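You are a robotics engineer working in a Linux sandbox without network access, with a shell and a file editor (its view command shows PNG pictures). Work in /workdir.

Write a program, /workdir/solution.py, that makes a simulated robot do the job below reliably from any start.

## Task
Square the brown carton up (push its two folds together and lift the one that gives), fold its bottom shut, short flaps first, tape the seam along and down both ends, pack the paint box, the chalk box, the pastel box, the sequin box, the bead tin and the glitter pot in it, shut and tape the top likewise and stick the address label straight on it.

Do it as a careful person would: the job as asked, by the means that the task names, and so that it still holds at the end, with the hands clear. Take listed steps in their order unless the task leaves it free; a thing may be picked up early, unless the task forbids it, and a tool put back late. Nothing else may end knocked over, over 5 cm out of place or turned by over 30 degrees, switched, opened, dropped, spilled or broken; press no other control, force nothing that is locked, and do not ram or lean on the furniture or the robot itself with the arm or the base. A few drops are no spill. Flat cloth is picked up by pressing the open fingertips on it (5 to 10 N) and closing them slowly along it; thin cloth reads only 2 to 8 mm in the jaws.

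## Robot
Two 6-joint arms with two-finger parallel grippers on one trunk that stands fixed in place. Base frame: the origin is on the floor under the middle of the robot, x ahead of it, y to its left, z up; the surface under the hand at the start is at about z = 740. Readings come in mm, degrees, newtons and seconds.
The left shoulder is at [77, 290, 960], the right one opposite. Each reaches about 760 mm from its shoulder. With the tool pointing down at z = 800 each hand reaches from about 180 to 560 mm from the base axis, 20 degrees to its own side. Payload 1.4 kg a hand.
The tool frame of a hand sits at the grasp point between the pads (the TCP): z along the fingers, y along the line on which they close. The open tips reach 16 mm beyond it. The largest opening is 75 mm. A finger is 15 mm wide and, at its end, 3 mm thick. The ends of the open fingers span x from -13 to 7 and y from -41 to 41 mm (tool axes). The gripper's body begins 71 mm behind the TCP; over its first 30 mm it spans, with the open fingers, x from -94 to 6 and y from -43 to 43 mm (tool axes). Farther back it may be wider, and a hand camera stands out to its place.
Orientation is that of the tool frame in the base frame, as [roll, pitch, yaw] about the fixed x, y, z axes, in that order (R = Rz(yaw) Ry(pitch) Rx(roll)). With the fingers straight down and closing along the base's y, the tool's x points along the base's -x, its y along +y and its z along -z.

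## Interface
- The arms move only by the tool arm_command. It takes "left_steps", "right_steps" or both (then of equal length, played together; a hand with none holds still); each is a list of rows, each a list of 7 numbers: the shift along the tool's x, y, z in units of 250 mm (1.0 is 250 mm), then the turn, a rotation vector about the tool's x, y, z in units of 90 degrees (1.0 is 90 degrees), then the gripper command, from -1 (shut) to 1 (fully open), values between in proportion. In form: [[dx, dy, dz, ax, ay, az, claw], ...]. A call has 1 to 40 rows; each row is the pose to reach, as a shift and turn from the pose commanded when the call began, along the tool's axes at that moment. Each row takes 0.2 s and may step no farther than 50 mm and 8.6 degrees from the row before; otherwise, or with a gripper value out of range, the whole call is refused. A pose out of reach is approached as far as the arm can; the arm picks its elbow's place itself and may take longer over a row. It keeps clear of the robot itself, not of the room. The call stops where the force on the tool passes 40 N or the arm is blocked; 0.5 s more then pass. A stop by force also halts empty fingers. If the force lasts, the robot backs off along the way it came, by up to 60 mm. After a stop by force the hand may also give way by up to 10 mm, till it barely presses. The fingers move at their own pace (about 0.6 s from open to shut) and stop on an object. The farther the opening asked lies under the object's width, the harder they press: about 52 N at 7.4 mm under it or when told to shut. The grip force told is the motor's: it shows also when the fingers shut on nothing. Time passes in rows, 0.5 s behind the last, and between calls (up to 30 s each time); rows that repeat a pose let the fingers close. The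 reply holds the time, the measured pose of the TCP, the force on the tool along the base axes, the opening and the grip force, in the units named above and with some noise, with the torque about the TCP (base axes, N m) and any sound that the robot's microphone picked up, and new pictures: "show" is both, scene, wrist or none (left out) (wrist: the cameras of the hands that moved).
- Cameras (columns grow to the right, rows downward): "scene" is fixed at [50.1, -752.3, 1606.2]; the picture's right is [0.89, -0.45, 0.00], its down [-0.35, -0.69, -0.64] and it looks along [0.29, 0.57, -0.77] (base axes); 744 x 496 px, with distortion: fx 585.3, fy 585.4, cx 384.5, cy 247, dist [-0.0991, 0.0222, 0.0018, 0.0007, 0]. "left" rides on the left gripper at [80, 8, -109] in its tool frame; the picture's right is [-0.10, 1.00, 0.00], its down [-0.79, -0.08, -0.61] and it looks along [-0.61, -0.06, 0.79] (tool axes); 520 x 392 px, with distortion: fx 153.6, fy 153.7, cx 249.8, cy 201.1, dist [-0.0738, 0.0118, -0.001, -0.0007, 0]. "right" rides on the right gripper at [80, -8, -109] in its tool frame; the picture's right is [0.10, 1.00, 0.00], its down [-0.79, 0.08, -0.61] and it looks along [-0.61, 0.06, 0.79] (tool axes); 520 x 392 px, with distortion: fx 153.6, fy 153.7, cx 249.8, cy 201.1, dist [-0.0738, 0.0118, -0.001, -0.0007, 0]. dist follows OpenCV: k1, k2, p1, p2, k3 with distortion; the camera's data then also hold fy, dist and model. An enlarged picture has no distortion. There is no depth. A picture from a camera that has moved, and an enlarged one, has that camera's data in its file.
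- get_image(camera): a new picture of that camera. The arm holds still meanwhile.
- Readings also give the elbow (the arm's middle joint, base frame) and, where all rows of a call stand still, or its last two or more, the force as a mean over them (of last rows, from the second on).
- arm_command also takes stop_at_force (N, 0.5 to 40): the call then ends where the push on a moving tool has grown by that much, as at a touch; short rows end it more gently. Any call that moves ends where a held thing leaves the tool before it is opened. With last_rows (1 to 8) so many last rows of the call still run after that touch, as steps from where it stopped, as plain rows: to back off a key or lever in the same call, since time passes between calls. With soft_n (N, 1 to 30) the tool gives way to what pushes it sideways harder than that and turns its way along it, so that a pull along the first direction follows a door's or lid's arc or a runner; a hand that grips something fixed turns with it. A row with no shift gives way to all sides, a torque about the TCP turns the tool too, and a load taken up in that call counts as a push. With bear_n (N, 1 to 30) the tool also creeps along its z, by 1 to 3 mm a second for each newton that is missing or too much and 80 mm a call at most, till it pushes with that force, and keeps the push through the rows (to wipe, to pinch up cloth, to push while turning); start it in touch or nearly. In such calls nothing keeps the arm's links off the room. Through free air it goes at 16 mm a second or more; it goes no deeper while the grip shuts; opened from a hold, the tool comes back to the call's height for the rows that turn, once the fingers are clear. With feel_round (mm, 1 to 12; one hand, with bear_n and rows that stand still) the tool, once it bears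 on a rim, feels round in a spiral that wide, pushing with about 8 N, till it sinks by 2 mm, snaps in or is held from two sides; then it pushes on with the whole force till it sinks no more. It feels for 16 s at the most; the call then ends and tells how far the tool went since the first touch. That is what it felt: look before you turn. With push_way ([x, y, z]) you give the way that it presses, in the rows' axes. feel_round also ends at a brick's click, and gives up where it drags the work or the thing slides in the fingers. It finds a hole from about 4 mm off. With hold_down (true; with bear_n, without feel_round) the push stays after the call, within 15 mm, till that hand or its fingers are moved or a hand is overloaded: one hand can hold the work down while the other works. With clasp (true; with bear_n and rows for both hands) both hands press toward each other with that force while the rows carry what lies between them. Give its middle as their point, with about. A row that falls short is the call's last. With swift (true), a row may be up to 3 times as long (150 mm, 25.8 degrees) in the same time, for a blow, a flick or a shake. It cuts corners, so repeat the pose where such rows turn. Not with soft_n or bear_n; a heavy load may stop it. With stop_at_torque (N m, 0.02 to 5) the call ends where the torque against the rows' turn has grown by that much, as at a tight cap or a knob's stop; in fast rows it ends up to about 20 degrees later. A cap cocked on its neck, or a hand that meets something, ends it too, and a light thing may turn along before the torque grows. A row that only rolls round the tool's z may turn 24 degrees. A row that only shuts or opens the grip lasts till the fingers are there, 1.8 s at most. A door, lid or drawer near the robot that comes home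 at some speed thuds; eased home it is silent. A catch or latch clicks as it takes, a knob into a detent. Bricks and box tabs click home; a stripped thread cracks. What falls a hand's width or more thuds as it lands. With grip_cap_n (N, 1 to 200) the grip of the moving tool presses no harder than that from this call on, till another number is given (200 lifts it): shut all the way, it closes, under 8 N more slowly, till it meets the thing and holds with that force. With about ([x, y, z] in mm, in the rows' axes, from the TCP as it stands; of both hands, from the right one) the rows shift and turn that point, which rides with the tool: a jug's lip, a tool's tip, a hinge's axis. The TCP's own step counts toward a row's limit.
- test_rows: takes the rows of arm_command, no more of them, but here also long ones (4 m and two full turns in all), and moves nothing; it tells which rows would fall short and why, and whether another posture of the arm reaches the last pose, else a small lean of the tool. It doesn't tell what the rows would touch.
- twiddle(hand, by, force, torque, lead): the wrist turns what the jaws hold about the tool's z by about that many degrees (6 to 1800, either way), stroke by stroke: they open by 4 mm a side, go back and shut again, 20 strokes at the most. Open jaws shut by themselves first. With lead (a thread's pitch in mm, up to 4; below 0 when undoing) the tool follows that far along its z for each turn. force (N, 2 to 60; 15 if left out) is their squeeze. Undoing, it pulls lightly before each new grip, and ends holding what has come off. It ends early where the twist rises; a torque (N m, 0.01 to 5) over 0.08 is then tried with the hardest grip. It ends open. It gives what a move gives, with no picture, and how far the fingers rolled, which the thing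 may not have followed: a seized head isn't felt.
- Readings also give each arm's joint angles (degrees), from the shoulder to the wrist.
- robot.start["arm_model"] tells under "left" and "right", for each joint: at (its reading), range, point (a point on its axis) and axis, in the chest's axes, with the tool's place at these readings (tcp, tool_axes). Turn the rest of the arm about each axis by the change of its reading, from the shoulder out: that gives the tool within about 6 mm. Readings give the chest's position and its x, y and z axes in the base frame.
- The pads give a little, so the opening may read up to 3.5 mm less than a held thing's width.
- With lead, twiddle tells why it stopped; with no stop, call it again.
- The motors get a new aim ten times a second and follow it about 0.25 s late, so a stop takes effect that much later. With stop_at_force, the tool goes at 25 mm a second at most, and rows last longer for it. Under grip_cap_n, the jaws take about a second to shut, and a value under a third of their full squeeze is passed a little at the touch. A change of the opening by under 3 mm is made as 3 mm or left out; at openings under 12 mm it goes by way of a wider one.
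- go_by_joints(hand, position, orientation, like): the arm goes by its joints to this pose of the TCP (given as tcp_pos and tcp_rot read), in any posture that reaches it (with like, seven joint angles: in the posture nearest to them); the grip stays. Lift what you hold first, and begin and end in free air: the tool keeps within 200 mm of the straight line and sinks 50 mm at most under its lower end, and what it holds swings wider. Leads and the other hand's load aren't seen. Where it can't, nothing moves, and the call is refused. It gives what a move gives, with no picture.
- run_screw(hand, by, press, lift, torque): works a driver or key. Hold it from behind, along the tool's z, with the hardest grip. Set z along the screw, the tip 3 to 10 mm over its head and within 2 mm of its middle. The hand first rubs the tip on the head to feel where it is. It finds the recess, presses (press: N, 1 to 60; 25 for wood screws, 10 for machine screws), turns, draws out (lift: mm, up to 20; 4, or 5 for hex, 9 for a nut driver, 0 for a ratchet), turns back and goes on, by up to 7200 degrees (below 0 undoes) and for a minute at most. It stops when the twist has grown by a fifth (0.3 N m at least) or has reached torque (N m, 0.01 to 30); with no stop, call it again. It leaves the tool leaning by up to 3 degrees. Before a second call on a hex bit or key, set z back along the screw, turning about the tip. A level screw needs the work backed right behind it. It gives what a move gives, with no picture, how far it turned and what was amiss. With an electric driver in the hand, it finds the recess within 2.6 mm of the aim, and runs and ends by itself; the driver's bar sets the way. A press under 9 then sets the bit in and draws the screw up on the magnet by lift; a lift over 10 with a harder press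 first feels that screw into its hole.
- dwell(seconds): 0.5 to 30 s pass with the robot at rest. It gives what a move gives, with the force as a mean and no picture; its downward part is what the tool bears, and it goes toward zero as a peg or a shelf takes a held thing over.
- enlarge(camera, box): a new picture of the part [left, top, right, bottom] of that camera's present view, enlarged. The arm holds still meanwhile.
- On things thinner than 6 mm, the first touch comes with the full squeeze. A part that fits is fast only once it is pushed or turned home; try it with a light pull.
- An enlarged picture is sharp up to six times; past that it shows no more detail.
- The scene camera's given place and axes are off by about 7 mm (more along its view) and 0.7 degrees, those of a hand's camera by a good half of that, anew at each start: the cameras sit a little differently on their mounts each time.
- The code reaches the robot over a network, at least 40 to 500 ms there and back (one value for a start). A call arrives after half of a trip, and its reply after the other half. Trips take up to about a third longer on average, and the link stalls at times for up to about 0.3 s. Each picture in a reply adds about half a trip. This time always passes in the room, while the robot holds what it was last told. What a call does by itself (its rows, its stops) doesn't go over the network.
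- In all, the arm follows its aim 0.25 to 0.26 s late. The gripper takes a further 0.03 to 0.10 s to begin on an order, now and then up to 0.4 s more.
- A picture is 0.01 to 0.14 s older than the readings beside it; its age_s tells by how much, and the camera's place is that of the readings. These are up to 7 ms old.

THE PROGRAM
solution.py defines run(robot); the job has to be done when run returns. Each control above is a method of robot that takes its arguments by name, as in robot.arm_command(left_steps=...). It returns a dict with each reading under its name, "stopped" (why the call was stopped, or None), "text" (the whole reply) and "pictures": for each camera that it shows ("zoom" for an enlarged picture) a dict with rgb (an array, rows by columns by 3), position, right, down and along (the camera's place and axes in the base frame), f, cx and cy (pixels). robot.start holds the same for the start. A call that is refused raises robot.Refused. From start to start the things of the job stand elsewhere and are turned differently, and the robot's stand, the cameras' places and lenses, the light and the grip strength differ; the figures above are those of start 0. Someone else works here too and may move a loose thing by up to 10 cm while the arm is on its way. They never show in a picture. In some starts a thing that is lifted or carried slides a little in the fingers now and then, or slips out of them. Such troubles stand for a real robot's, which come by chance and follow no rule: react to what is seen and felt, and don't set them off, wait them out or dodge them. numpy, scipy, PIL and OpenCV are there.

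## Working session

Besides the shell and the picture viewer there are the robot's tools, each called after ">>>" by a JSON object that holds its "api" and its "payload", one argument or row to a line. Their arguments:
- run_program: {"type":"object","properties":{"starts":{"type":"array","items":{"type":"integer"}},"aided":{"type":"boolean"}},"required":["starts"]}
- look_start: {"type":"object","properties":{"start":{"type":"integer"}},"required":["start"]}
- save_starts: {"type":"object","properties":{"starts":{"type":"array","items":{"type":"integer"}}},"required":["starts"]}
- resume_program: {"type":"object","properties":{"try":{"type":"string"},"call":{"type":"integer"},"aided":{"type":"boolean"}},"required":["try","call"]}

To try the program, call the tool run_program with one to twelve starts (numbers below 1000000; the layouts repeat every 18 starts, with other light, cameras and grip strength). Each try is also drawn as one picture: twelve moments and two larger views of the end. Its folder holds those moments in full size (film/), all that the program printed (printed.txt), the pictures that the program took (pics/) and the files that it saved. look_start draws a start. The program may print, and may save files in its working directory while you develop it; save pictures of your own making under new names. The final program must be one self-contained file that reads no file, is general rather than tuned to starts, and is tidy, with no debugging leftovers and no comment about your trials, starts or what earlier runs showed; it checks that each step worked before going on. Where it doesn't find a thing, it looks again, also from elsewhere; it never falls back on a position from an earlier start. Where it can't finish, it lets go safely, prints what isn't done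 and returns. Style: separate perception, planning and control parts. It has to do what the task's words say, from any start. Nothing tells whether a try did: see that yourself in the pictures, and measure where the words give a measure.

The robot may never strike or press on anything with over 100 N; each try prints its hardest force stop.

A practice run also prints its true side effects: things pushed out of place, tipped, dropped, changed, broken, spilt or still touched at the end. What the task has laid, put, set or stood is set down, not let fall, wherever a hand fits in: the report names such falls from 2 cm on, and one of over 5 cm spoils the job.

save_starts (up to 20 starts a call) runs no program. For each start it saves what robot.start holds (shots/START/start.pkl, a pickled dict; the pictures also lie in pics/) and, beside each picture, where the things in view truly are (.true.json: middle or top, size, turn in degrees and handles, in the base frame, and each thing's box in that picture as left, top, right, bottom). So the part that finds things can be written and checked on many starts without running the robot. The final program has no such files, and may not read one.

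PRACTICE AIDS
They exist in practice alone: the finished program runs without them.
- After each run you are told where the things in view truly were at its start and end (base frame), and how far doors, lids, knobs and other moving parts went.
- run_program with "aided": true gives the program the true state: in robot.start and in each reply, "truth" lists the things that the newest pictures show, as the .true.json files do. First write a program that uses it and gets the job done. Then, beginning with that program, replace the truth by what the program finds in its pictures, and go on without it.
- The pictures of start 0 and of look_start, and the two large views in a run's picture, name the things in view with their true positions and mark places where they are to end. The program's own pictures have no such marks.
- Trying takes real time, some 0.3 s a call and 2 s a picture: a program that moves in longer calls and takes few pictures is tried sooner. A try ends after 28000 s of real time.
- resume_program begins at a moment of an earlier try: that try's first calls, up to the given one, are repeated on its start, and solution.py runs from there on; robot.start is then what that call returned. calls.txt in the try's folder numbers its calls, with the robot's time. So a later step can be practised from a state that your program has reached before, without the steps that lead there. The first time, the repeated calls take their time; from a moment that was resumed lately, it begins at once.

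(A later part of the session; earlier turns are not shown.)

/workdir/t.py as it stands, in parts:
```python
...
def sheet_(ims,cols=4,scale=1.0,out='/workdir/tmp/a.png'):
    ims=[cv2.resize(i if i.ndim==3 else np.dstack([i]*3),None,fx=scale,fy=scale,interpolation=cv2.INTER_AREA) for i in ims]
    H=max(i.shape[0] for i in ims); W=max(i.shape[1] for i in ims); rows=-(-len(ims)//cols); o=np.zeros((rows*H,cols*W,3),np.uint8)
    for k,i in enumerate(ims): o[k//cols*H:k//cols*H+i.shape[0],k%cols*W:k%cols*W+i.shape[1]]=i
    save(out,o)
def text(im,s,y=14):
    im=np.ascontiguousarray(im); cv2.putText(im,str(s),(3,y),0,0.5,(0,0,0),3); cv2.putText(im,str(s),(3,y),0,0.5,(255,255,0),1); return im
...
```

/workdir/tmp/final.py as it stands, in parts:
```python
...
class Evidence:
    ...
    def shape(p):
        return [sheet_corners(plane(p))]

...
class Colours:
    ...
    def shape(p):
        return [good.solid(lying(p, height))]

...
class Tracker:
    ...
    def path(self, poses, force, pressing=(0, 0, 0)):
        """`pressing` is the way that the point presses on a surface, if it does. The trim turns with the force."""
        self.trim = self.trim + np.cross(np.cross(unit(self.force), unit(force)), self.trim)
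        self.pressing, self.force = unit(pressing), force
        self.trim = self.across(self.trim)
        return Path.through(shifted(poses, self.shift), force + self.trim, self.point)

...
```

```bash
cd /workdir && sed -n 255,335p m/h_job.py
```

```text
            turn, size = clasps[0]
            frames = turned(raised(between(self.carton.frame, goal, np.r_[0, np.linspace(0, 1, 7)]), height), EZ, turn)
            try:
                if self.carry(frames, np.zeros(8), size[1],
                              ((*-size, -height), (*size, self.carton.top - height)), 0, 0):
                    self.set_carton(self.carton._replace(frame=goal))
            except NoRoom:
                clasps.pop(0)
            self.see_carton()
        raise Trouble('the carton could not be slid into place')

    # ------------------------------------------------------------------------------------------------------ folding
    def fold(self, sides, last):
        """Folds two opposite flaps to this angle together, so that the pushes cancel, and lets the creases set."""
        sides, flaps = list(sides), self.carton.flaps.copy()
        angles = np.linspace(np.clip(flaps[sides] - 10, 0, 60), last, int(last / 11))
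        plans = {hand: plan_fold(self.planner, hand, self.carton, k, own)
                 for hand, k, own in zip(HANDS, sides, angles.T)}
        for hand, (poses, _) in plans.items():
            self.go(hand, poses[0], 0)
        self.move({hand: poses[1] for hand, (poses, _) in plans.items()}, step=12)
        reached = self.follow({hand: zip(poses[2:], forces[2:]) for hand, (poses, forces) in plans.items()}, 12,
                              step=8, hold=1)
        if reached == len(angles):
            self.rig.wait(CREASE_SETS)
        self.move({hand: poses[:reached + 2][::-1] for hand, (poses, _) in plans.items()}, step=14)
        flaps[sides] = 0.6 * angles[max(reached - 1, 0)]
        self.set_carton(self.carton._replace(flaps=flaps))

    def fold_short_flaps(self):
        for _ in range(3):
            self.turn_to(self.open_place())
            self.fold((0, 2), 149)
            self.see_carton()
            if self.carton.flaps[[0, 2]].min() > 70:
                return
        raise Trouble('the short flaps do not stay down')

    def fold_long_flaps(self):
        self.obstacles['packed'] = []
        place = level_pose(*self.station, TABLE, taping_yaw(self.carton, self.station))
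        for _ in range(4):
            self.see_carton(low='left')
            bent = self.carton.flaps[[1, 3]]
            if bent.max() < 25:
                self.turn_to(place)
            else:
                self.slide_to(place, 32)
            if bent.min() > 43:
                return
            self.fold((3, 1), 90)
        raise Trouble('the long flaps do not stay bent')

    # ------------------------------------------------------------------------------------------------- the tape gun
    def reach_gun(self):
        """Looks for the gun, and pulls it nearer if its handle lies out of reach."""
        for _ in range(3):
            self.see_gun()
            if max(plan_gun_grasp(self.planner, self.gun, grip)[1] for grip in (TAPING_GRIP, TURNING_GRIP)) > -6:
                return
            self.gun_home = self.gun if self.gun_home is None else self.gun_home
            self.drag({'right': plan_gun_pull(self.planner, self.gun)})
        raise Trouble('the tape gun lies out of reach')

    def take_gun(self, nominal):
        """Grips the lying gun by its handle and lifts it."""
        for _ in range(3):
            self.grip = plan_gun_grasp(self.planner, self.gun, nominal)[0]
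            grasp = self.gun @ gun_grip(self.grip)
            self.go('right', raised(grasp, vec(70, 0)), 52)
            found = find_gun([self.rig.look('right', outline(gun_boxes(self.gun)))], self.gun)
            distance, angle = gap(found.value @ gun_grip(self.grip), grasp)
            if found.agreement > 0.4 and distance < 20 and angle < 8:
                self.set_gun(found.value)
                grasp = self.gun @ gun_grip(self.grip)
                self.move({'right': raised(grasp, vec(45, 0))}, step=10, hold=2)
                if abs(self.rig.shut('right') - 21) < 4:
                    self.gun_home = self.gun if self.gun_home is None else self.gun_home
                    self.lift('right', gun_load(self.grip), 90 * EZ)
                    self.obstacles['gun'] = []
                    return self.measure_grip()
```

```bash
cd /workdir && cat m/g_job.py
```

```text
# ========================================================================================================== the job
def block(low, high):
    return Box.spanning(pose(), low, high)


def spread_out(points, factor):
    return points.mean(0) + (points - points.mean(0)) * factor


def outline(boxes):
    return np.concatenate(corners_of(boxes))


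class Hands:
    """Free-air moves and looks: planning and control put together."""

    def __init__(self, robot):
        self.rig = Rig(robot)
        self.arms = self.rig.arms
        self.planner = Planner(self.arms)
        self.obstacles = self.planner.obstacles

    def move(self, paths, **options):
        stopped = self.rig.move(paths, **options)
        if stopped:
            raise Trouble(f'a move was stopped: {stopped}')

    def go(self, hand, poses, opening=None, **gauge_options):
        """Takes the hand through free air to a pose, or the first of several. An idle arm in their way is parked."""
        arm, second, poses = self.arms[hand], self.arms[OTHER[hand]], np.reshape(poses, (-1, 4, 4))
        if arm.adrift:
            self.rig.anchor(hand)
        goal, widest = poses[0], max(arm.opening, opening or 0)
        gauge = self.planner.gauge(hand, widest, **gauge_options)
        in_the_way = second.idle and gauge.from_other(inverse(hand, poses)[0]).min() < 0
        way = None if in_the_way else self.planner.route(hand, goal, gauge)
        if way is None and second.idle:
            self.park(second.hand)
            way = self.planner.route(hand, goal, self.planner.gauge(hand, widest, **gauge_options))
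        if way is None:
            raise Trouble(f'no free way for the {hand} arm')
        self.move({hand: way}, hold=1, opening=opening)
        self.rig.anchor(hand)

    def park(self, hand):
        way = self.planner.route(hand, tip_at(vec(290, 390 * SIDE[hand], 1060), tool_axes((15 * SIDE[hand], 70, 0))))
        if way is not None:
            self.move({hand: way})

    def check_grip(self, hand, width):
        if abs(self.arms[hand].opening - width + 1) > 4.5:
            raise Trouble(f'the {hand} hand does not hold what it should')

    def lift(self, hand, load, way):
        """Lifts what the fingers have gripped."""
        arm = self.arms[hand]
        arm.load, arm.way_back = load, shifted(arm.goal, (way, 0 * way))
        self.move({hand: shifted(arm.goal, (way / 5, way))}, step=9, hold=1)

    def set_down(self, hand, tool, opening):
        """Lowers what the hand holds till the tool is at this pose, and opens the fingers."""
        self.move({hand: raised(tool, 12)}, step=10)
        self.arms[hand].load = NO_LOAD
        self.move({hand: raised(tool, -2)}, step=4, hold=2)
        self.rig.grip(hand, opening)

    def let_go(self):
        """Takes both hands off whatever they touch; what they still carry goes back to where it was taken."""
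        for hand, arm in self.arms.items():
            if arm.opening < arm.load.width - 8:
                arm.load = NO_LOAD
            if arm.load.weight or arm.opening < arm.asked_opening + 1.5:
                self.rig.move({hand: self.planner.way_out(hand)}, step=12, hold=1)
            else:
                self.rig.move({hand: arm.tool}, hold=1)
                self.rig.grip(hand, max(arm.opening + 14, 30))
                self.rig.move({hand: backed(arm.tool, 45)}, step=12)
                self.rig.move({hand: self.planner.way_out(hand)}, step=12, hold=1)
        for hand, arm in self.arms.items():
            if arm.load.weight:
                self.go(hand, arm.way_back)
                self.set_down(hand, arm.way_back[1], arm.opening + 20)
                self.move({hand: arm.way_back[0]}, step=12)
            self.rig.shut(hand)

    def view(self, hand, points, sight, **search_options):
        self.go(hand, self.planner.viewpoint(hand, points, sight, **search_options))
        return self.rig.look(hand, points)

    def view_from_above(self, hand, points, distance, attempt=0):
        """Each further attempt looks from another side."""
        facing = heading(points.mean(0) - vec(100, 330 * SIDE[hand], 0))
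        turn, pitch, farther = ((0, 58, 1), (-30, 72, 1.15), (30, 48, 1.15), (0, 82, 1.3))[attempt % 4]
        return self.view(hand, points, (facing + turn * SIDE[hand], pitch, distance * farther, 0))

    def follow(self, targets, tolerance, **options):
        """Moves the hands through targets (see Tracker.path), letting them catch up; tells how many they reached."""
        trackers, rows = [Tracker(self.arms[hand], gain=0.7) for hand in targets], list(zip(*targets.values()))
        for reached, row in enumerate(rows):
            for _ in range(5):
                self.move({t.arm.hand: t.path(*target) for t, target in zip(trackers, row)}, **options)
                error = max([tracker.learn() for tracker in trackers])
                if error < 5:
                    break
            if error > tolerance:
                return reached
        return len(rows)


class Bench(Hands):
    """Keeps track of where the things are. Each see_ method looks, again and from elsewhere if need be."""
    ATTEMPTS = 4

    def __init__(self, robot):
        super().__init__(robot)
        self.sheet = self.tube = self.carton = self.gun = self.label = None
        self.goods = {}

    def look_for_sheet(self, hand, guess):
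        """A view of the whole sheet from this hand, and the sheet's frame in it. `guess` is a frame, or None."""
        region = np.vstack([grid((520, 700), (-420, -100, 300), (TABLE,)),
                            grid((660, 840), (-420, -100, 300), (1000,))])
        for pitch in (30, 36, 24, 45, 30):
            points = region if guess is None else spread_out(sheet_corners(guess), 1.3)
            sight = (0.6 * heading(points.mean(0) - shoulder(hand)), pitch, 560 if guess is None else 480, 0)
            view = self.view(hand, points, sight, spread=(12, 6, 40, 15))
            plane, share = find_sheet(view)
            if share > 0.88 and guess is not None:
                return view, plane
            guess = plane if share > 0.65 else None
        raise Trouble('the instruction sheet was not found')

    def calibrate(self):
        """Measures the arms' errors by looking at the instruction sheet from many postures."""
        self.obstacles['unknown'] = [block((140, -900, TABLE), (1200, 900, 850))]
        self.obstacles['sheet'] = [block((490, -900, TABLE), (1200, 900, 1030))]
        sightings, target, plane = [], None, None
        for hand in ('right', 'left'):
            self.park(OTHER[hand])
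            self.rig.shut(hand)
            view, plane = self.look_for_sheet(hand, plane)
            self.obstacles['sheet'] = sheet_boxes(shifted(plane, -50 * EX))
            target = target or SheetPrint(view, plane)
            facing, own = heading(place_of(plane) - shoulder(hand)), [target.sighting(view, plane)]
            for turn, pitch, distance, roll in ((-25, 25, 330, 75), (20, 55, 330, 80), (0, 60, 300, 0),
                                                (-20, 55, 330, -80),
                                                (25, 20, 330, -70), (0, 12, 330, 20)):
                view = self.view(hand, sheet_corners(plane), (facing + turn, pitch, distance, roll),
                                 spread=(12, 8, 40, 20))
                own.append(target.sighting(view, plane))
            own = [sighting for sighting in own if sighting]
            if len(own) < 4:
                raise Trouble(f'the {hand} camera saw too little of the instruction sheet')
            self.rig.lenses[hand].white = paper_white(own)
            sightings += own
        calibration, self.sheet, error = calibrate(sightings, plane)
        if error > 1.0:
            raise Trouble('the pictures of the instruction sheet do not agree')
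        self.rig.recalibrate(calibration)
        self.planner.calibration = calibration
        self.obstacles['sheet'] = sheet_boxes(self.sheet)

    def hiders(self, *names):
        return corners_of([box for name in names for box in self.obstacles.get(name, [])])

    def see(self, what, hands, points, distance, find, least=0.55):
        """`find` gets views of these points; gives what it finds once the pictures agree with that."""
        for attempt in range(self.ATTEMPTS):
            area = spread_out(points, 1 + 0.4 * attempt)
            found = find([self.view_from_above(hand, area, distance, attempt) for hand in hands])
            if found.agreement >= least and found.shown >= 0.6:
                return found.value
        raise Trouble(f'{what} was not found')

    def see_tube(self):
        anywhere = grid((150, 600), (-400, 260), (TABLE,))
        points = anywhere if self.tube is None else spread_out(outline(self.tube.boxes()), 1.25)
        find = partial(find_tube, edges=self.planner.edges, guess=self.tube, hiders=self.hiders('gun'))
        self.set_tube(self.see('the carton', HANDS, points, 430, find))

    def set_tube(self, tube):
        self.tube, self.obstacles['carton'] = tube, tube.boxes()

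    def around_carton(self):
        return spread_out(outline(self.carton._replace(flaps=np.minimum(self.carton.flaps, 40)).boxes()), 1.3)

    def view_along_seam(self, hand, pitch):
        return self.view(hand, self.around_carton(), (yaw_of(self.carton.frame) - 90 * SIDE[hand], pitch, 360, 0))

    def view_of_far_end(self, pitch, turn):
        """The wall at the seam's right end faces away from the robot, so it is seen from the side."""
        wall = turned(self.carton.side(2), EX, -90)
        return self.view('right', apply_each(wall, grid((-85, 85), (-30, 50), (0,))),
                         (heading(-wall[:3, 2]) - turn, pitch, 250, 0), spread=(12, 10, 40, 50))

    def see_carton(self, hands=HANDS, low=None):
        """The hand named by `low` adds a low view along the seam. Only that tells the long flaps' angles well."""
        points, views = self.around_carton(), [self.view_along_seam(low, 22)] if low else []
        find = partial(find_carton, edges=self.planner.edges, guess=self.carton, hiders=self.hiders('gun'))
        found = self.see('the carton', hands, points, 420, lambda more: find(views + more))
        flaps = found.flaps if low else np.where((0, 1, 0, 1), self.carton.flaps, found.flaps)
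        self.set_carton(found._replace(flaps=flaps))
        if np.abs(found.flaps - flaps).max() > 24:
            self.see_carton(hands, 'left')

    def set_carton(self, carton):
        self.carton, self.obstacles['carton'] = carton, carton.boxes()

    def see_gun(self):
        if self.gun is None:
            self.set_gun(self.see('the tape gun', ['right'], grid((200, 650), (-600, -230), (TABLE,)), 430,
                                  find_gun, 0.3))
        points = spread_out(outline(gun_boxes(self.gun)), 1.3)
        self.set_gun(self.see('the tape gun', ['right'], points, 320,
                              lambda views: find_gun(views, self.gun, self.hiders('carton'))))

    def set_gun(self, gun):
        self.gun, self.obstacles['gun'] = gun, gun_boxes(gun)

    def see_label(self):
        hiders = [sheet_corners(self.sheet)]
        if self.label is None:
            points = grid((530, 820), (-600, -220), (TABLE + 40,))
            self.label = self.see('the label', ['right'], points, 400,
                                  lambda views: find_label(views, None, hiders), 0.35)
        points = spread_out(feeder_box(self.label).corners(), 1.8)
        self.label = self.see('the label', ['right'], points, 270,
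                              lambda views: find_label(views, self.label, hiders), 0.5)
        self.obstacles['feeder'] = [feeder_box(self.label)]

    def see_label_over_carton(self, guess, droop):
        views = []
        for attempt in range(self.ATTEMPTS):
            views.append(self.view_from_above('left', spread_out(label_corners(guess), 1.7), 260, attempt))
            found = find_label_over_carton(views, self.carton, guess, droop) if attempt else None
            say('   label', found and (flat_place(inv(guess) @ found.value), flat_place(found.value), found[1:]), self.rig.robot.fresh.get('address label'))
            if found and found.agreement > 0.5:
                return found.value
        raise Trouble('the label is not over the carton')

    def search_goods(self, goods):
        """Finds these goods roughly, anywhere on the table's left."""
        views, area = [], grid((190, 470, 750), (80, 300, 540), (TABLE,))
        for attempt in range(self.ATTEMPTS):
            views.append(self.view_from_above('left', spread_out(area, 1 + 0.5 * (attempt > 1)), 440, attempt))
            found = {good: find_good(views, good, hiders=self.hiders('carton') + [sheet_corners(self.sheet)])
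                     for good in goods if attempt}
            for good in [good for good in found if found[good].agreement >= 0.28 - 0.03 * attempt
                         and found[good].shown > 0.6]:
                self.set_good(good, found[good].value)
                goods = [other for other in goods if other != good]
            if not goods:
                return
        raise Trouble(f'the {goods[0].name} was not found')

    def see_good(self, good):
        for attempt in range(self.ATTEMPTS):
            guess = self.goods[good]
            view = self.view_from_above('left', drum(guess, 110, 0, 30), 260, attempt)
            found = find_good([view], good, guess, 110, self.hiders('carton'))
            if found.agreement >= 0.33 and found.shown > 0.85:
                return self.set_good(good, found.value)
            self.search_goods([good])
        raise Trouble(f'the {good.name} was not seen well')

    def is_in_carton(self, good):
        place = packed_pose(self.carton, good)
        for pitch, reach in ((88, 12), (80, 110), (88, 110)):
            view = self.view('left', drum(place, 130, 0, 30), (-40, pitch, 320, 0), spread=(40, 5, 30, 50))
            found = find_good([view], good, place, reach)
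            say('   packed', flat_place(inv(place) @ found.value), found[1:], _d(found.value, self.rig.robot.fresh.get(good.name)))
            x, y, _ = place_of(inv(self.carton.frame) @ found.value)
            if found.agreement >= 0.14 and abs(x) < WIDTH / 2 and abs(y) < LENGTH / 2:
                return True
        return False

    def set_good(self, good, frame):
        self.goods[good], self.obstacles[good.name] = frame, [good.box(frame)]

    def survey(self):
        halves = {hand: grid((130, 520), (0, 580 * SIDE[hand]), (TABLE,)) for hand in HANDS}
        self.planner.edges = find_edges([self.view_from_above(hand, half, 430) for hand, half in halves.items()])
        say('   edges', self.planner.edges)
        self.see_tube()
        self.see_gun()
        self.see_label()
        self.search_goods(GOODS)
        self.obstacles['unknown'] = [block((0, 560, TABLE), (1200, 1200, 800)),
                                     block((0, -1200, TABLE), (1200, -640, 800))]
```

```bash
cd /workdir && cat m/c_things.py; ls runs | tail -30
```

```text
# ============================================================================================ the things of the job
TABLE = 740.0
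LENGTH, WIDTH, FLAP, CARD = 240.0, 170.0, 85.0, 3.5  # the carton, between its creases
SHEET_WIDTH, SHEET_HEIGHT, SHEET_LEAN, SHEET_FOOT = 420.0, 297.0, 30.0, TABLE + 1


class Edges(namedtuple('Edges', 'near left')):
    """The x of the table's near edge, and the y of its left one."""

    def margin(self, points):
        """How far the points of each shape in a stack stay within the edges."""
        return np.minimum(points[..., 0] - self.near, self.left - points[..., 1]).min(-1)


def sheet_plane(x, y, yaw, lean=SHEET_LEAN, z=SHEET_FOOT):
    """The instruction sheet's frame: from the middle of its foot, x to the right, y up the sheet, z out of it."""
    return pose(vec(x, y, z), rot(EZ, yaw) @ rot(EY, lean) @ aim(-EX, -EY))


def sheet_corners(plane):
    return apply_each(plane, vec((-0.5, 0.5, 0.5, -0.5), (0, 0, 1, 1), 0) * (SHEET_WIDTH, SHEET_HEIGHT, 0))


def sheet_boxes(plane):
    """The sheet with its prop, and the room's wall behind it."""
    wall = place_of(plane)[0] + 190
    return [Box.spanning(plane, (-SHEET_WIDTH / 2, 0, -120), (SHEET_WIDTH / 2, SHEET_HEIGHT, 2)),
            Box.spanning(pose(), (wall, -1500, 0), (wall + 500, 1500, 2000))]


# ------------------------------------------------------------------------------------------------------- the carton
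LONG_HINGE, SHORT_HINGE = 51.5, 47.5  # from the walls' middle to the creases of the long and the short flaps
ON_FLAPS, ON_BOTTOM = LONG_HINGE + FLAP, LONG_HINGE + CARD / 2  # height of the walls' middle over the table


class Tube(namedtuple('Tube', 'frame shear')):
    """The carton lying on a long wall, flat (shear 0) to square (90).

    The frame is under that wall's middle, x along the tube.
    """

    def short_wall(self, side):
        """From its lower fold the wall runs along -y."""
        return self.frame @ pose(vec(0, side * LENGTH / 2, CARD / 2 + CARD * cos(self.shear) * (side > 0)),
                                 rot(EX, -self.shear))

    def boxes(self):
        long, short = vec(LONG_HINGE + FLAP, LENGTH / 2, CARD / 2), vec(SHORT_HINGE + FLAP, WIDTH / 2, CARD / 2)
        left, right = (self.short_wall(side) @ pose(-WIDTH / 2 * EY) for side in (1, -1))
        roof = pose(apply(left, -WIDTH / 2 * EY), self.frame[..., :3, :3]) @ pose(-LENGTH / 2 * EY)
        return [Box(raised(self.frame, CARD / 2), long), Box(roof, long), Box(left, short), Box(right, short)]


class Carton(namedtuple('Carton', 'frame middle flaps skew', defaults=[0.0])):
    """The carton standing. The frame is on the table, y along the seam; `middle` is the height of the walls' middle.

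    Sides are numbered 0 to 3: +y (short), -x (long), -y (short), +x (long).
    `flaps` are the upper flaps' angles, 0 upright.
    `skew` is how far the short walls are turned from square.
    """

    @property
    def top(self):
        return self.middle + LONG_HINGE + CARD / 2

    def side(self, k):
        """The frame at the middle of a side's upper crease: y outward, z up."""
        if k % 2:
            return self.frame @ level_pose((k - 2) * WIDTH / 2 * cos(self.skew), (k - 2) * WIDTH / 2 * sin(self.skew),
                                           self.middle + LONG_HINGE, 90 * k)
        return self.frame @ level_pose(0, (1 - k) * LENGTH / 2, self.middle + SHORT_HINGE, 90 * k + self.skew)

    def flap(self, k, angle=None):
        """The frame at a flap's crease: y out of its outer face, z toward its edge."""
        return turned(self.side(k), EX, self.flaps[..., k] if angle is None else angle)

    def flap_box(self, k, angle=None):
        half = (LENGTH if k % 2 else WIDTH - 8) / 2 - 1
        return Box.spanning(self.flap(k, angle), (-half, -CARD / 2, 0), (half, CARD / 2, FLAP))

    def wall_boxes(self):
        halves = [(LENGTH if k % 2 else WIDTH) / 2 + CARD / 2 for k in range(4)]
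        walls = [Box.spanning(self.side(k), (-h, -CARD / 2, -self.middle - (LONG_HINGE if k % 2 else SHORT_HINGE)),
                              (h, CARD / 2, 0))
                 for k, h in enumerate(halves)]
        bottom = Box.spanning(self.frame, (-WIDTH / 2, -LENGTH / 2, 0), (WIDTH / 2, LENGTH / 2, 2 * CARD))
        return walls + [bottom] * (self.middle < ON_FLAPS)

    def boxes(self):
        return self.wall_boxes() + [self.flap_box(k) for k in range(4)]

    def facing(self, yaw):
        """The same carton, described by whichever of its two frames is nearer to this yaw."""
        if abs(wrap(yaw_of(self.frame) - yaw)) <= 90:
            return self
        return self._replace(frame=turned(self.frame, EZ, 180), flaps=np.roll(self.flaps, 2))


# --------------------------------------------------------------------------------- the goods, the gun and the label
def drum(frame, radius, low, high):
    """Corners of a cylinder about a frame's z."""
    angles = np.arange(0, 360, 15)[:, None]
    return apply_each(frame, vec(radius * cos(angles), radius * sin(angles), vec(low, high)).reshape(-1, 3))


class Good(namedtuple('Good', 'name size round tint')):
    """One of the things to be packed. Its frame is under its middle, x along its length."""

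    def box(self, frame):
        return Box(raised(frame, self.size[2] / 2), vec(*self.size) / 2)

    def solid(self, frame):
        return drum(frame, self.size[1] / 2, 0, self.size[2]) if self.round else self.box(frame).corners()


GOODS = [Good('paint box', (90, 45, 28), False, (-0.6, -0.45)), Good('chalk box', (85, 52, 22), False, (-0.5, 0.46)),
         Good('pastel box', (75, 48, 20), False, (0.56, -0.75)), Good('sequin box', (60, 45, 24), False, (0.36, 0.56)),
         Good('bead tin', (52, 52, 24), True, (0.16, -1.1)), Good('glitter pot', (42, 42, 32), True, (0.48, 0.24))]

# The gun's frame is at the roller's middle: x from the handle to the roller, y toward the roll, z along the roller.
GUN_LYING, ROLLER, TAPE_WIDTH = 29.0, 12.0, 50.0  # the frame's height when it lies; the roller's radius
ROLL, ROLL_RADIUS, HUB, HUB_RADIUS = pose((-107, 60, 0)), 53.5, pose((-107, 60, 26)), 35.0
HANDLE = ((-294, 22, -15), (-169, 43, 15))
GUN_CENTRE, GUN_WEIGHT = vec(-110, 42, -4), 3.7
GUN_BALLS = np.array([(0, 0, z, 13) for z in (-17, 0, 17)] + [(-30, 20, z, 17) for z in (-15, 12)]
                     + [(-107 + 30 * cos(a), 60 + 30 * sin(a), 0, 32) for a in range(0, 360, 45)]
                     + [(x, 32.5, 0, 18) for x in range(-280, -170, 25)], float)


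def gun_grip(p):
    """The tool in the gun's frame, from its place along and across the handle, its lean to the roller and its turn."""
    p = np.asarray(p, float)
    return pose(vec(p[..., 0], 32.5, p[..., 1]), leaning(vec(p[..., 2], 0, p[..., 3])))


def gun_boxes(frame):
    return [Box.spanning(frame, *span)
            for span in (HANDLE, ((-160, 22, -29), (-53, 95, 27)), ((-143, 5, -29), (-70, 112, 27)),
                                                    ((-60, -12, -29), (12, 40, 27)))]


# The label's frame is at its middle, x along its length and away from the end that stands out over the feeder.
LABEL_LENGTH, LABEL_WIDTH, FEEDER_HEIGHT = 114.0, 76.0, 75.0


def label_corners(frame):
    return apply_each(frame, vec((-1, 1, 1, -1), (-1, -1, 1, 1), 0) * (LABEL_LENGTH / 2, LABEL_WIDTH / 2, 0))


def label_thirds(frame, droops):
    """The corners of the thirds of a label held by one end; each droops from the one before by one of these angles."""
    third, hinge, corners = LABEL_LENGTH / 3, frame @ pose(-LABEL_LENGTH / 2 * EX), []
    for droop in np.moveaxis(droops, -1, 0):
        hinge = turned(hinge, EY, droop)
        corners.append(apply_each(hinge, vec((0, 1, 1, 0), (-1, -1, 1, 1), 0) * (third, LABEL_WIDTH / 2, 0)))
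        hinge = hinge @ pose(third * EX)
    return corners


def feeder_box(label):
    return Box.spanning(label, (-27, -60, -FEEDER_HEIGHT), (91, 60, -1))


092_start83
092_start85
092_start86
092_start87
092_start88
093_start80
094_start100
094_start101
094_start102
094_start103
094_start104
094_start106
094_start107
094_start92
094_start95
094_start96
094_start97
094_start98
095_start108
095_start109
095_start110
095_start111
095_start112
095_start113
095_start114
095_start115
095_start116
095_start117
095_start118
095_start119
```

```bash
cd /workdir && grep -n "def find_carton" -A48 m/d_see.py; grep -n "def plan_unskew" -B32 -A24 m/e_plan2.py; grep -n "def plan_fold" -A32 m/e_plan2.py
```

```text
425:def find_carton(views, edges, guess, hiders=()):
426-    """The standing carton and its upper flaps, near a guess. It can be out of square only while no flap is bent."""
427-    def carton(p):
428-        return Carton(lying(p), guess.middle, p[..., 3:7], loose * p[..., 7])
429-
430-    loose = bool(guess.middle == ON_FLAPS and guess.flaps.max() < 40)
431-    starts = np.r_[flat_place(guess.frame), guess.flaps, 0] + sweep_over(AROUND, AROUND, (-20, 0, 20), *[(0,)] * 5)
432-    sweeps = [(7, range(-40, 41, 5))] * loose + [(3 + k, range(-30, 95, 6)) for k in range(4)]
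433-    terms = [(lambda view: cardboard(view, edges, guess.flaps.min() > 70), lambda p: corners_of(carton(p).boxes()))]
434-    found = locate(views, terms, starts, (12, 12, 6, 5, 5, 5, 5, 8), hiders, sweeps, vec(0, 0, 0, 10, 10, 10, 10, 4))
435-    best = carton(found.value)
436-    return found._replace(value=best._replace(flaps=np.where(np.abs(best.flaps) < 14, 0, best.flaps)))
437-
438-
439-def taped_shares(views, carton):
440-    """How much of the seam, and of the walls under its two ends, shows the tape's redder tint in at least one view."""
441-    def taped(view, plane, first, last):
442-        red, seen = (view.flattened(layer, plane, (-68, first), (69, last), 4)
443-                     for layer in (Colours(view).tint[..., 0].copy(), view.in_sight()))
444-        middle, beside = np.median(red[:, 14:21], 1), np.median(np.hstack([red[:, :8], red[:, -8:]]), 1)
445-        faces_camera = unit(apply(inv(plane), place_of(view.pose)))[2] > 0.25
446-        return (middle > beside + 0.055) & (seen[:, 14:21].min(1) > 0.9) & faces_camera
447-
448-    strips = [(raised(carton.frame, carton.top), -108, 109)]
449-    strips += [(turned(carton.side(k), EX, -90), 6, 35) for k in (0, 2)]
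450-    return [float(np.any([taped(view, *strip) for view in views], 0).mean()) for strip in strips]
451-
452-
453-def find_good(views, good, guess=None, reach=0.0, hiders=()):
454-    """The frame of one of the goods: anywhere on the table's left, or within reach of a guess and at its height."""
455-    height = 0 if guess is None else guess[2, 3] - TABLE
456-
457-    def its_look(view):
458-        colours = Colours(view)
459-        own = colours.like(good.tint, 0.35)
460-        printed = closed(np.maximum(own, colours.white()), view, 5)
461-        likely = np.max([printed, hulls(own > 0, view, 150), hulls(printed > -0.4, view, 150)], 0)
462-        return np.maximum(own, np.minimum(likely, 0.6))
463-
464-    def shape(p):
465-        return [good.solid(lying(p, height))]
466-
467-    def shares(evidences, places):
468-        """The mean evidence on each place, and in a ring around it."""
469-        discs = [[drum(lying(places, height), good.size[0] / 2 + more, 0, good.size[2])] for more in (0, 25)]
470-        marked, seen = (np.diff([sum(e.sums(disc, getattr(e, layer)) for e in evidences) for disc in discs], axis=0,
471-                                prepend=0)
472-                        for layer in ('image', 'seen'))
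473-        return marked / (seen + 300)
168-                          boxes=carton.wall_boxes() + others + [carton.flap_box(k, angles)], other=None)
169-    poses = planner.solve(gauge, build, np.zeros(9), (16, 9, 25) * 3, 'fold a flap')[1]
170-    return poses, -flaps[:, :3, 1] * (crease_torque(angles) / radii)[:, None]
171-
172-
173-def plan_pinch(planner, hand, moving, k, along, other=None):
174-    """How a hand pinches the upright long flap k of a moving carton, near this place along the seam.
175-
176-    Gives the merit of that, and the poses: above the flap, on it along the way, and above it.
177-    """
178-    above, options = vec(60, *np.zeros(len(moving.frame) - 2), 60), []
179-    gauge = planner.gauge(hand, 40, touching=True, without=['carton'], boxes=moving.boxes(), other=other)
180-    for way in (0, 180):
181-        def build(p, way=way):
182-            on_flap = pose(vec(np.clip(p[:, :1], -100, 100), 0, FLAP - 10), leaning(vec(p[:, 1:], 0, way)))
183-            return raised(moving.flap(k) @ on_flap, above)
184-
185-        best, margin = planner.choose(gauge, build, (along * (2 - k), 0), (40, 20))
186-        options.append((min(margin, 12) - 0.05 * norm(best - (along * (2 - k), 0)), build(best[None])[0]))
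187-    return max(options, key=lambda option: option[0])
188-
189-
190-def plan_turn(planner, carton, goal):
191-    """A hand that takes the carton to this frame by a long flap, and its poses."""
192-    moving = carton._replace(frame=between(carton.frame, goal, np.r_[0, np.linspace(0, 1, 7), 1]))
193-    options = [(*plan_pinch(planner, hand, moving, k, 0), hand) for hand, k in itertools.product(HANDS, (1, 3))]
194-    merit, poses, hand = max(options, key=lambda option: option[0])
195-    if merit < -5:
196-        raise Trouble('neither arm has room to turn the carton')
197-    return hand, poses
198-
199-
200:def plan_unskew(planner, carton, overshoot):
201-    """Both hands' poses as each holds a long flap and they shear the carton past square and back to it."""
202-    skews = carton.skew * vec(1, 1, 0.5, 0, 0, 0, 0) - np.sign(carton.skew) * overshoot * vec(0, 0, 0, 0, 1, 0, 0)
203-    moving, options = carton._replace(frame=np.tile(carton.frame, (len(skews), 1, 1)), skew=skews), []
204-    for k in (1, 3):
205-        merit, left = plan_pinch(planner, 'left', moving, k, 70)
206-        second_merit, right = plan_pinch(planner, 'right', moving, 4 - k, -70, left)
207-        options.append((min(merit, second_merit), {'left': left, 'right': right}))
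208-    merit, plans = max(options, key=lambda option: option[0])
209-    if merit < -8:
210-        raise Trouble('the arms have no room to square the standing carton')
211-    return plans
212-
213-
214-def plan_seam_hold(planner, carton, first):
215-    """The open left fingers over both long flaps, then pressing them from `first` to flat: poses, openings, forces."""
216-    angles = np.r_[first, np.linspace(first, 90, 6)]
217-    radius = max(70.0, (WIDTH / 2 + 3 - FULL_OPENING / 2) / sin(first))
218-    radii = np.interp(angles, (first, 90), (radius, 70))
219-    points = apply(inv(carton.frame) @ carton.flap(3, angles), vec(0, 4, radii))
220-    openings = np.minimum(2 * points[:, 0], FULL_OPENING)
221-    points = vec(0, 10, points[:, 2] + 45 * (np.arange(7) == 0))
222-
223-    def build(p):
224-        pitch = blend(p[:, 1:, None], (45, 90), angles)[..., 0]
151:def plan_fold(planner, hand, carton, k, angles):
152-    """A hand coming up to flap k and folding it through these angles, and the forces for that."""
153-    angles = np.r_[angles[0], angles[0], angles]
154-    radii, side = np.interp(angles, (0, 90, 140), (68, 61, 58)), carton.side(k)
155-    flaps = carton.flap(k, angles)
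156-    points = apply(flaps, vec(0, 4, radii))
157-    points[:2] += rotate(side, ((0, 35, 60), (0, 16, 4)))
158-    inward = heading(-side[:3, 1])
159-    nominal = vec(0.5 * inward - 35 * SIDE[hand], np.interp(angles, (0, 90, 150), (22, 48, 72)), 0)
160-    middle = -(WIDTH if k % 2 else LENGTH) / 2
161-    others_half = Box.spanning(side, (-130, middle - 80, 0), (130, middle + 9, 220))
162-    others = [carton.flap_box(j) for j in range(4) if j % 2 != k % 2] + [others_half]
163-
164-    def build(p):
165-        return tip_at(points, tool_axes(nominal + blend(p.reshape(-1, 3, 3), (0, 75, 150), angles)))
166-
167-    gauge = planner.gauge(hand, 0, touching=True, without=['carton'],
168-                          boxes=carton.wall_boxes() + others + [carton.flap_box(k, angles)], other=None)
169-    poses = planner.solve(gauge, build, np.zeros(9), (16, 9, 25) * 3, 'fold a flap')[1]
170-    return poses, -flaps[:, :3, 1] * (crease_torque(angles) / radii)[:, None]
171-
172-
173-def plan_pinch(planner, hand, moving, k, along, other=None):
174-    """How a hand pinches the upright long flap k of a moving carton, near this place along the seam.
175-
176-    Gives the merit of that, and the poses: above the flap, on it along the way, and above it.
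177-    """
178-    above, options = vec(60, *np.zeros(len(moving.frame) - 2), 60), []
179-    gauge = planner.gauge(hand, 40, touching=True, without=['carton'], boxes=moving.boxes(), other=other)
180-    for way in (0, 180):
181-        def build(p, way=way):
182-            on_flap = pose(vec(np.clip(p[:, :1], -100, 100), 0, FLAP - 10), leaning(vec(p[:, 1:], 0, way)))
183-            return raised(moving.flap(k) @ on_flap, above)
```

```bash
cd /workdir && ls runs/095_start110 runs/095_start110/film; cat runs/095_start109/printed.txt | head -20; cat runs/095_start112/printed.txt | head -20; cat replay.py; cat pz.py; cat t.py | head -80
```

```text
runs/095_start110:
calls.txt
film
film.png
pics
printed.txt
solution.py

runs/095_start110/film:
00_0s.png
01_52s.png
02_94s.png
03_168s.png
04_239s.png
05_386s.png
06_556s.png
07_819s.png
08_961s.png
09_1192s.png
10_1415s.png
11_1722s.png
Trying to square the carton up: a move was stopped: stopped in row 12 (right hand): the held thing left the tool; the commanded pose is now the measured one
Trying to fold the short bottom flaps: the carton was not found
Trying to fold the short bottom flaps: the fingers missed the flap
Trying to fold the short bottom flaps: the fingers missed the flap
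Trying to fold the short bottom flaps: the fingers missed the flap
Trying to fold the short bottom flaps: the fingers missed the flap
Trying to fold the short bottom flaps: the fingers missed the flap
Not done: fold the short bottom flaps; fold the long bottom flaps; tape the bottom; turn the carton over; pack the paint box; pack the chalk box; pack the pastel box; pack the sequin box; pack the bead tin; pack the glitter pot; fold the short top flaps; fold the long top flaps; tape the top; put the tape gun back; stick the label on
Trying to pack the sequin box: the left hand does not hold what it should
Trying to tape the top: a move was stopped: stopped in row 37 (right hand): the held thing left the tool; the commanded pose is now the measured one
Trying to tape the top: the tape gun was not found
Trying to tape the top: the tape gun was not found
Trying to tape the top: the tape gun was not found
Trying to tape the top: the tape gun was not found
Trying to tape the top: the tape gun was not found
Not done: tape the top; put the tape gun back; stick the label on
# offline: rebuilds a Job from the pictures that a final build saved
from t import *
def say(*a): print(*a)
import t as _t; _t.say=lambda *a:None; _t._d=lambda *a:None
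def picture(f):
    p=json.load(open(f[:-3]+'json')); p['rgb']=cv2.imread(f)[:,:,::-1].copy(); return p
class Replay:
    n=0; fresh={}
    class Refused(Exception): pass
    def __init__(s,run):
        s.dir='/workdir/runs/%s/pics/'%run; s.files=sorted(glob.glob(s.dir+'*_zoom.png'),key=s.num); s.k=0
        s.start=pickle.load(open('/workdir/shots/%s/start.pkl'%run.split('start')[1],'rb')); s.T={}; s.o={'left':75,'right':75}
        for h in s.o: s.T[h]=pose(s.start[h+'_tcp_pos'],Rotation.from_euler('xyz',s.start[h+'_tcp_rot'],degrees=True).as_matrix())
    @staticmethod
    def num(f): return int(os.path.basename(f).split('_')[0])
    def seek(s,n): s.k=[s.num(f) for f in s.files].index(n)
    def r(s):
        d=dict(stopped=None,text='t: 0',t=0)
        for h,T in s.T.items(): d.update({h+'_tcp_pos':T[:3,3],h+'_tcp_rot':Rotation.from_matrix(T[:3,:3]).as_euler('xyz',degrees=True),h+'_wrist_force':[0,0,0],h+'_opening':s.o[h]})
        return d
    def arm_command(s,**k):
        for h in s.T:
            if h+'_steps' in k:
                w=np.array(k[h+'_steps']); s.T[h]=s.T[h]@pose(w[-1,:3]*250,from_rotvec(w[-1,3:6]*90)); s.o[h]=37.5*(w[-1,6]+1)
        return s.r()
    def go_by_joints(s,**k): return s.r()
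    dwell=go_by_joints
    def enlarge(s,camera,box):
        f=s.files[s.k]; s.k+=1; p=picture(f); s.last=s.num(f); s.miss=norm(place_of(s.T[camera]@s.job.rig.lenses[camera].mount)-p['position'])
        if s.miss>25: print('  pic',s.last,camera,'planned view differs by %.0f'%s.miss)
        return dict(pictures=dict(zoom=p))
def rebuilt(run):
    R=Replay(run); j=R.job=Job(R); look=j.rig.look
    def synced(hand,points):
        p=picture(R.files[R.k]); a=j.arms[hand]; old=a.tool
        a.tool=j.rig.calibration.tool(hand,inverse(hand,camera_pose(p)@inv(j.rig.lenses[hand].mount))[0]); v=look(hand,points); a.tool=old; R.views.append(v); return v
    R.views=[]; j.rig.look=synced
    j.calibrate(); j.survey(); return R,j
from t import *
def pz(run,lo,hi,cols=5,scale=0.5,step=1):
    fs=[f for f in sorted(glob.glob('/workdir/runs/%s/pics/*_zoom.png'%run)) if lo<=int(os.path.basename(f).split('_')[0])<=hi][::step]
    sheet_([text(cv2.imread(f)[:,:,::-1],os.path.basename(f)) for f in fs],cols,scale)
# dev helpers on top of the real modules
import glob, json, pickle, sys, os, time
for _f in sorted(glob.glob('/workdir/m/[a-z]_*.py')): exec(compile(open(_f).read(),_f,'exec'))
np.set_printoptions(precision=1,suppress=True,linewidth=170)
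def save(n,rgb): cv2.imwrite(n,rgb[:,:,::-1] if rgb.ndim==3 else rgb)
def sheet_(ims,cols=4,scale=1.0,out='/workdir/tmp/a.png'):
    ims=[cv2.resize(i if i.ndim==3 else np.dstack([i]*3),None,fx=scale,fy=scale,interpolation=cv2.INTER_AREA) for i in ims]
    H=max(i.shape[0] for i in ims); W=max(i.shape[1] for i in ims); rows=-(-len(ims)//cols); o=np.zeros((rows*H,cols*W,3),np.uint8)
    for k,i in enumerate(ims): o[k//cols*H:k//cols*H+i.shape[0],k%cols*W:k%cols*W+i.shape[1]]=i
    save(out,o)
def text(im,s,y=14):
    im=np.ascontiguousarray(im); cv2.putText(im,str(s),(3,y),0,0.5,(0,0,0),3); cv2.putText(im,str(s),(3,y),0,0.5,(255,255,0),1); return im
def rundir(n=None): return sorted(glob.glob('/workdir/runs/*'))[-1] if n is None else glob.glob('/workdir/runs/%03d_start%s'%(n if isinstance(n,tuple) else (n,'*')))[0]
import io
def loads(b):
    class U(pickle.Unpickler):
        def persistent_load(self,n): return None if n=='#robot' else globals()[n]
    return U(io.BytesIO(b)).load()
def views(n): return [dict(loads(open(f,'rb').read()),file=f) for f in sorted(glob.glob(rundir(n)+'/v*.pkl'))]
def state(n,k): return loads(pickle.load(open(rundir(n)+'/states.pkl','rb'))[str(k)][1])
def draw(v,solids,im=None,col=(0,255,255)):
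    im=np.ascontiguousarray(v.rgb.copy() if im is None else im)
    for c in solids: cv2.polylines(im,[cv2.convexHull(v.fixed_point(np.reshape(c,(-1,3)),1))],True,col,1,cv2.LINE_AA,4)
    return im
def grey(e): return np.dstack([np.clip(e*127+128,0,255).astype(np.uint8)]*3)
```

```bash
cd /workdir && python3 -c "
import cv2
im=cv2.imread('runs/095_start110/film.png'); print(im.shape)
im=cv2.imread('runs/095_start110/film/11_1722s.png'); print(im.shape)"
```

```text
(1000, 1280, 3)
(400, 640, 3)
```

View /workdir/runs/095_start110/film.png

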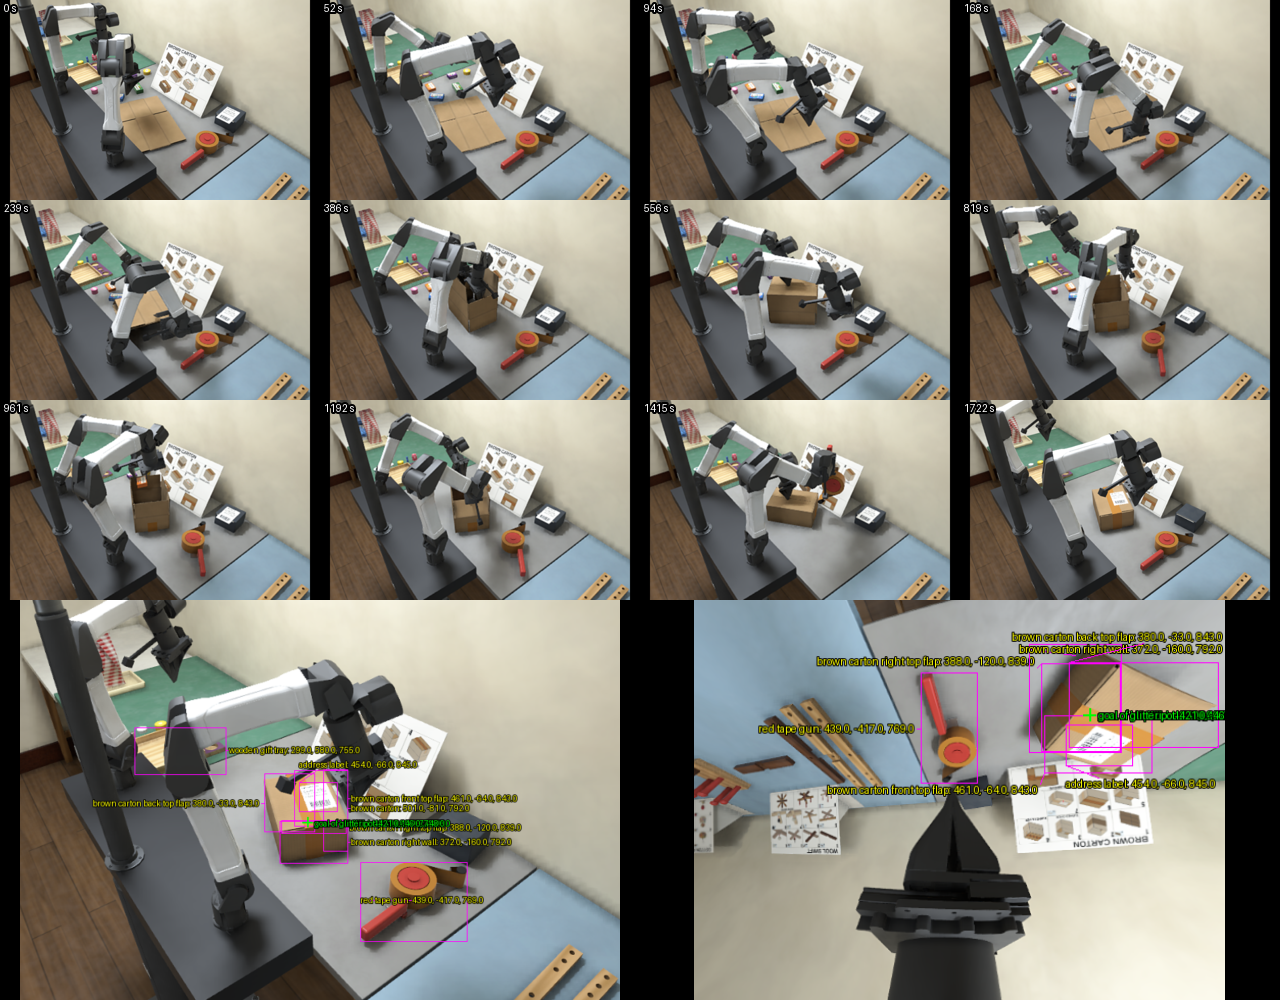

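```bash
cd /workdir && cat > ends.py <<'E'
from t import *
def ends(n,cols=4):
    ims=[]
    for d in sorted(glob.glob('/workdir/runs/%03d_start*'%n),key=lambda d:int(d.split('start')[1])):
        f=sorted(glob.glob(d+'/film/*.png'))[-1]; im=cv2.imread(f)[:,:,::-1][90:390,160:560]
        ims.append(text(im,d.split('start')[1]+' '+os.path.basename(f)))
    sheet_(ims,cols,1.0)
def lasts(n,cols=4,scale=0.7):
    ims=[]
    for d in sorted(glob.glob('/workdir/runs/%03d_start*'%n),key=lambda d:int(d.split('start')[1])):
        f=sorted(glob.glob(d+'/pics/*_zoom.png'),key=lambda f:int(os.path.basename(f).split('_')[0]))[-1]
        im=cv2.imread(f)[:,:,::-1]; s=560/max(im.shape[:2]); ims.append(text(cv2.resize(im,None,fx=s,fy=s),d.split('start')[1]+' '+os.path.basename(f)))
    sheet_(ims,cols,scale,'/workdir/tmp/b.png')
E
./py - <<'E'
from ends import *
ends(95); lasts(95)
E
```

```text
(no output)
```

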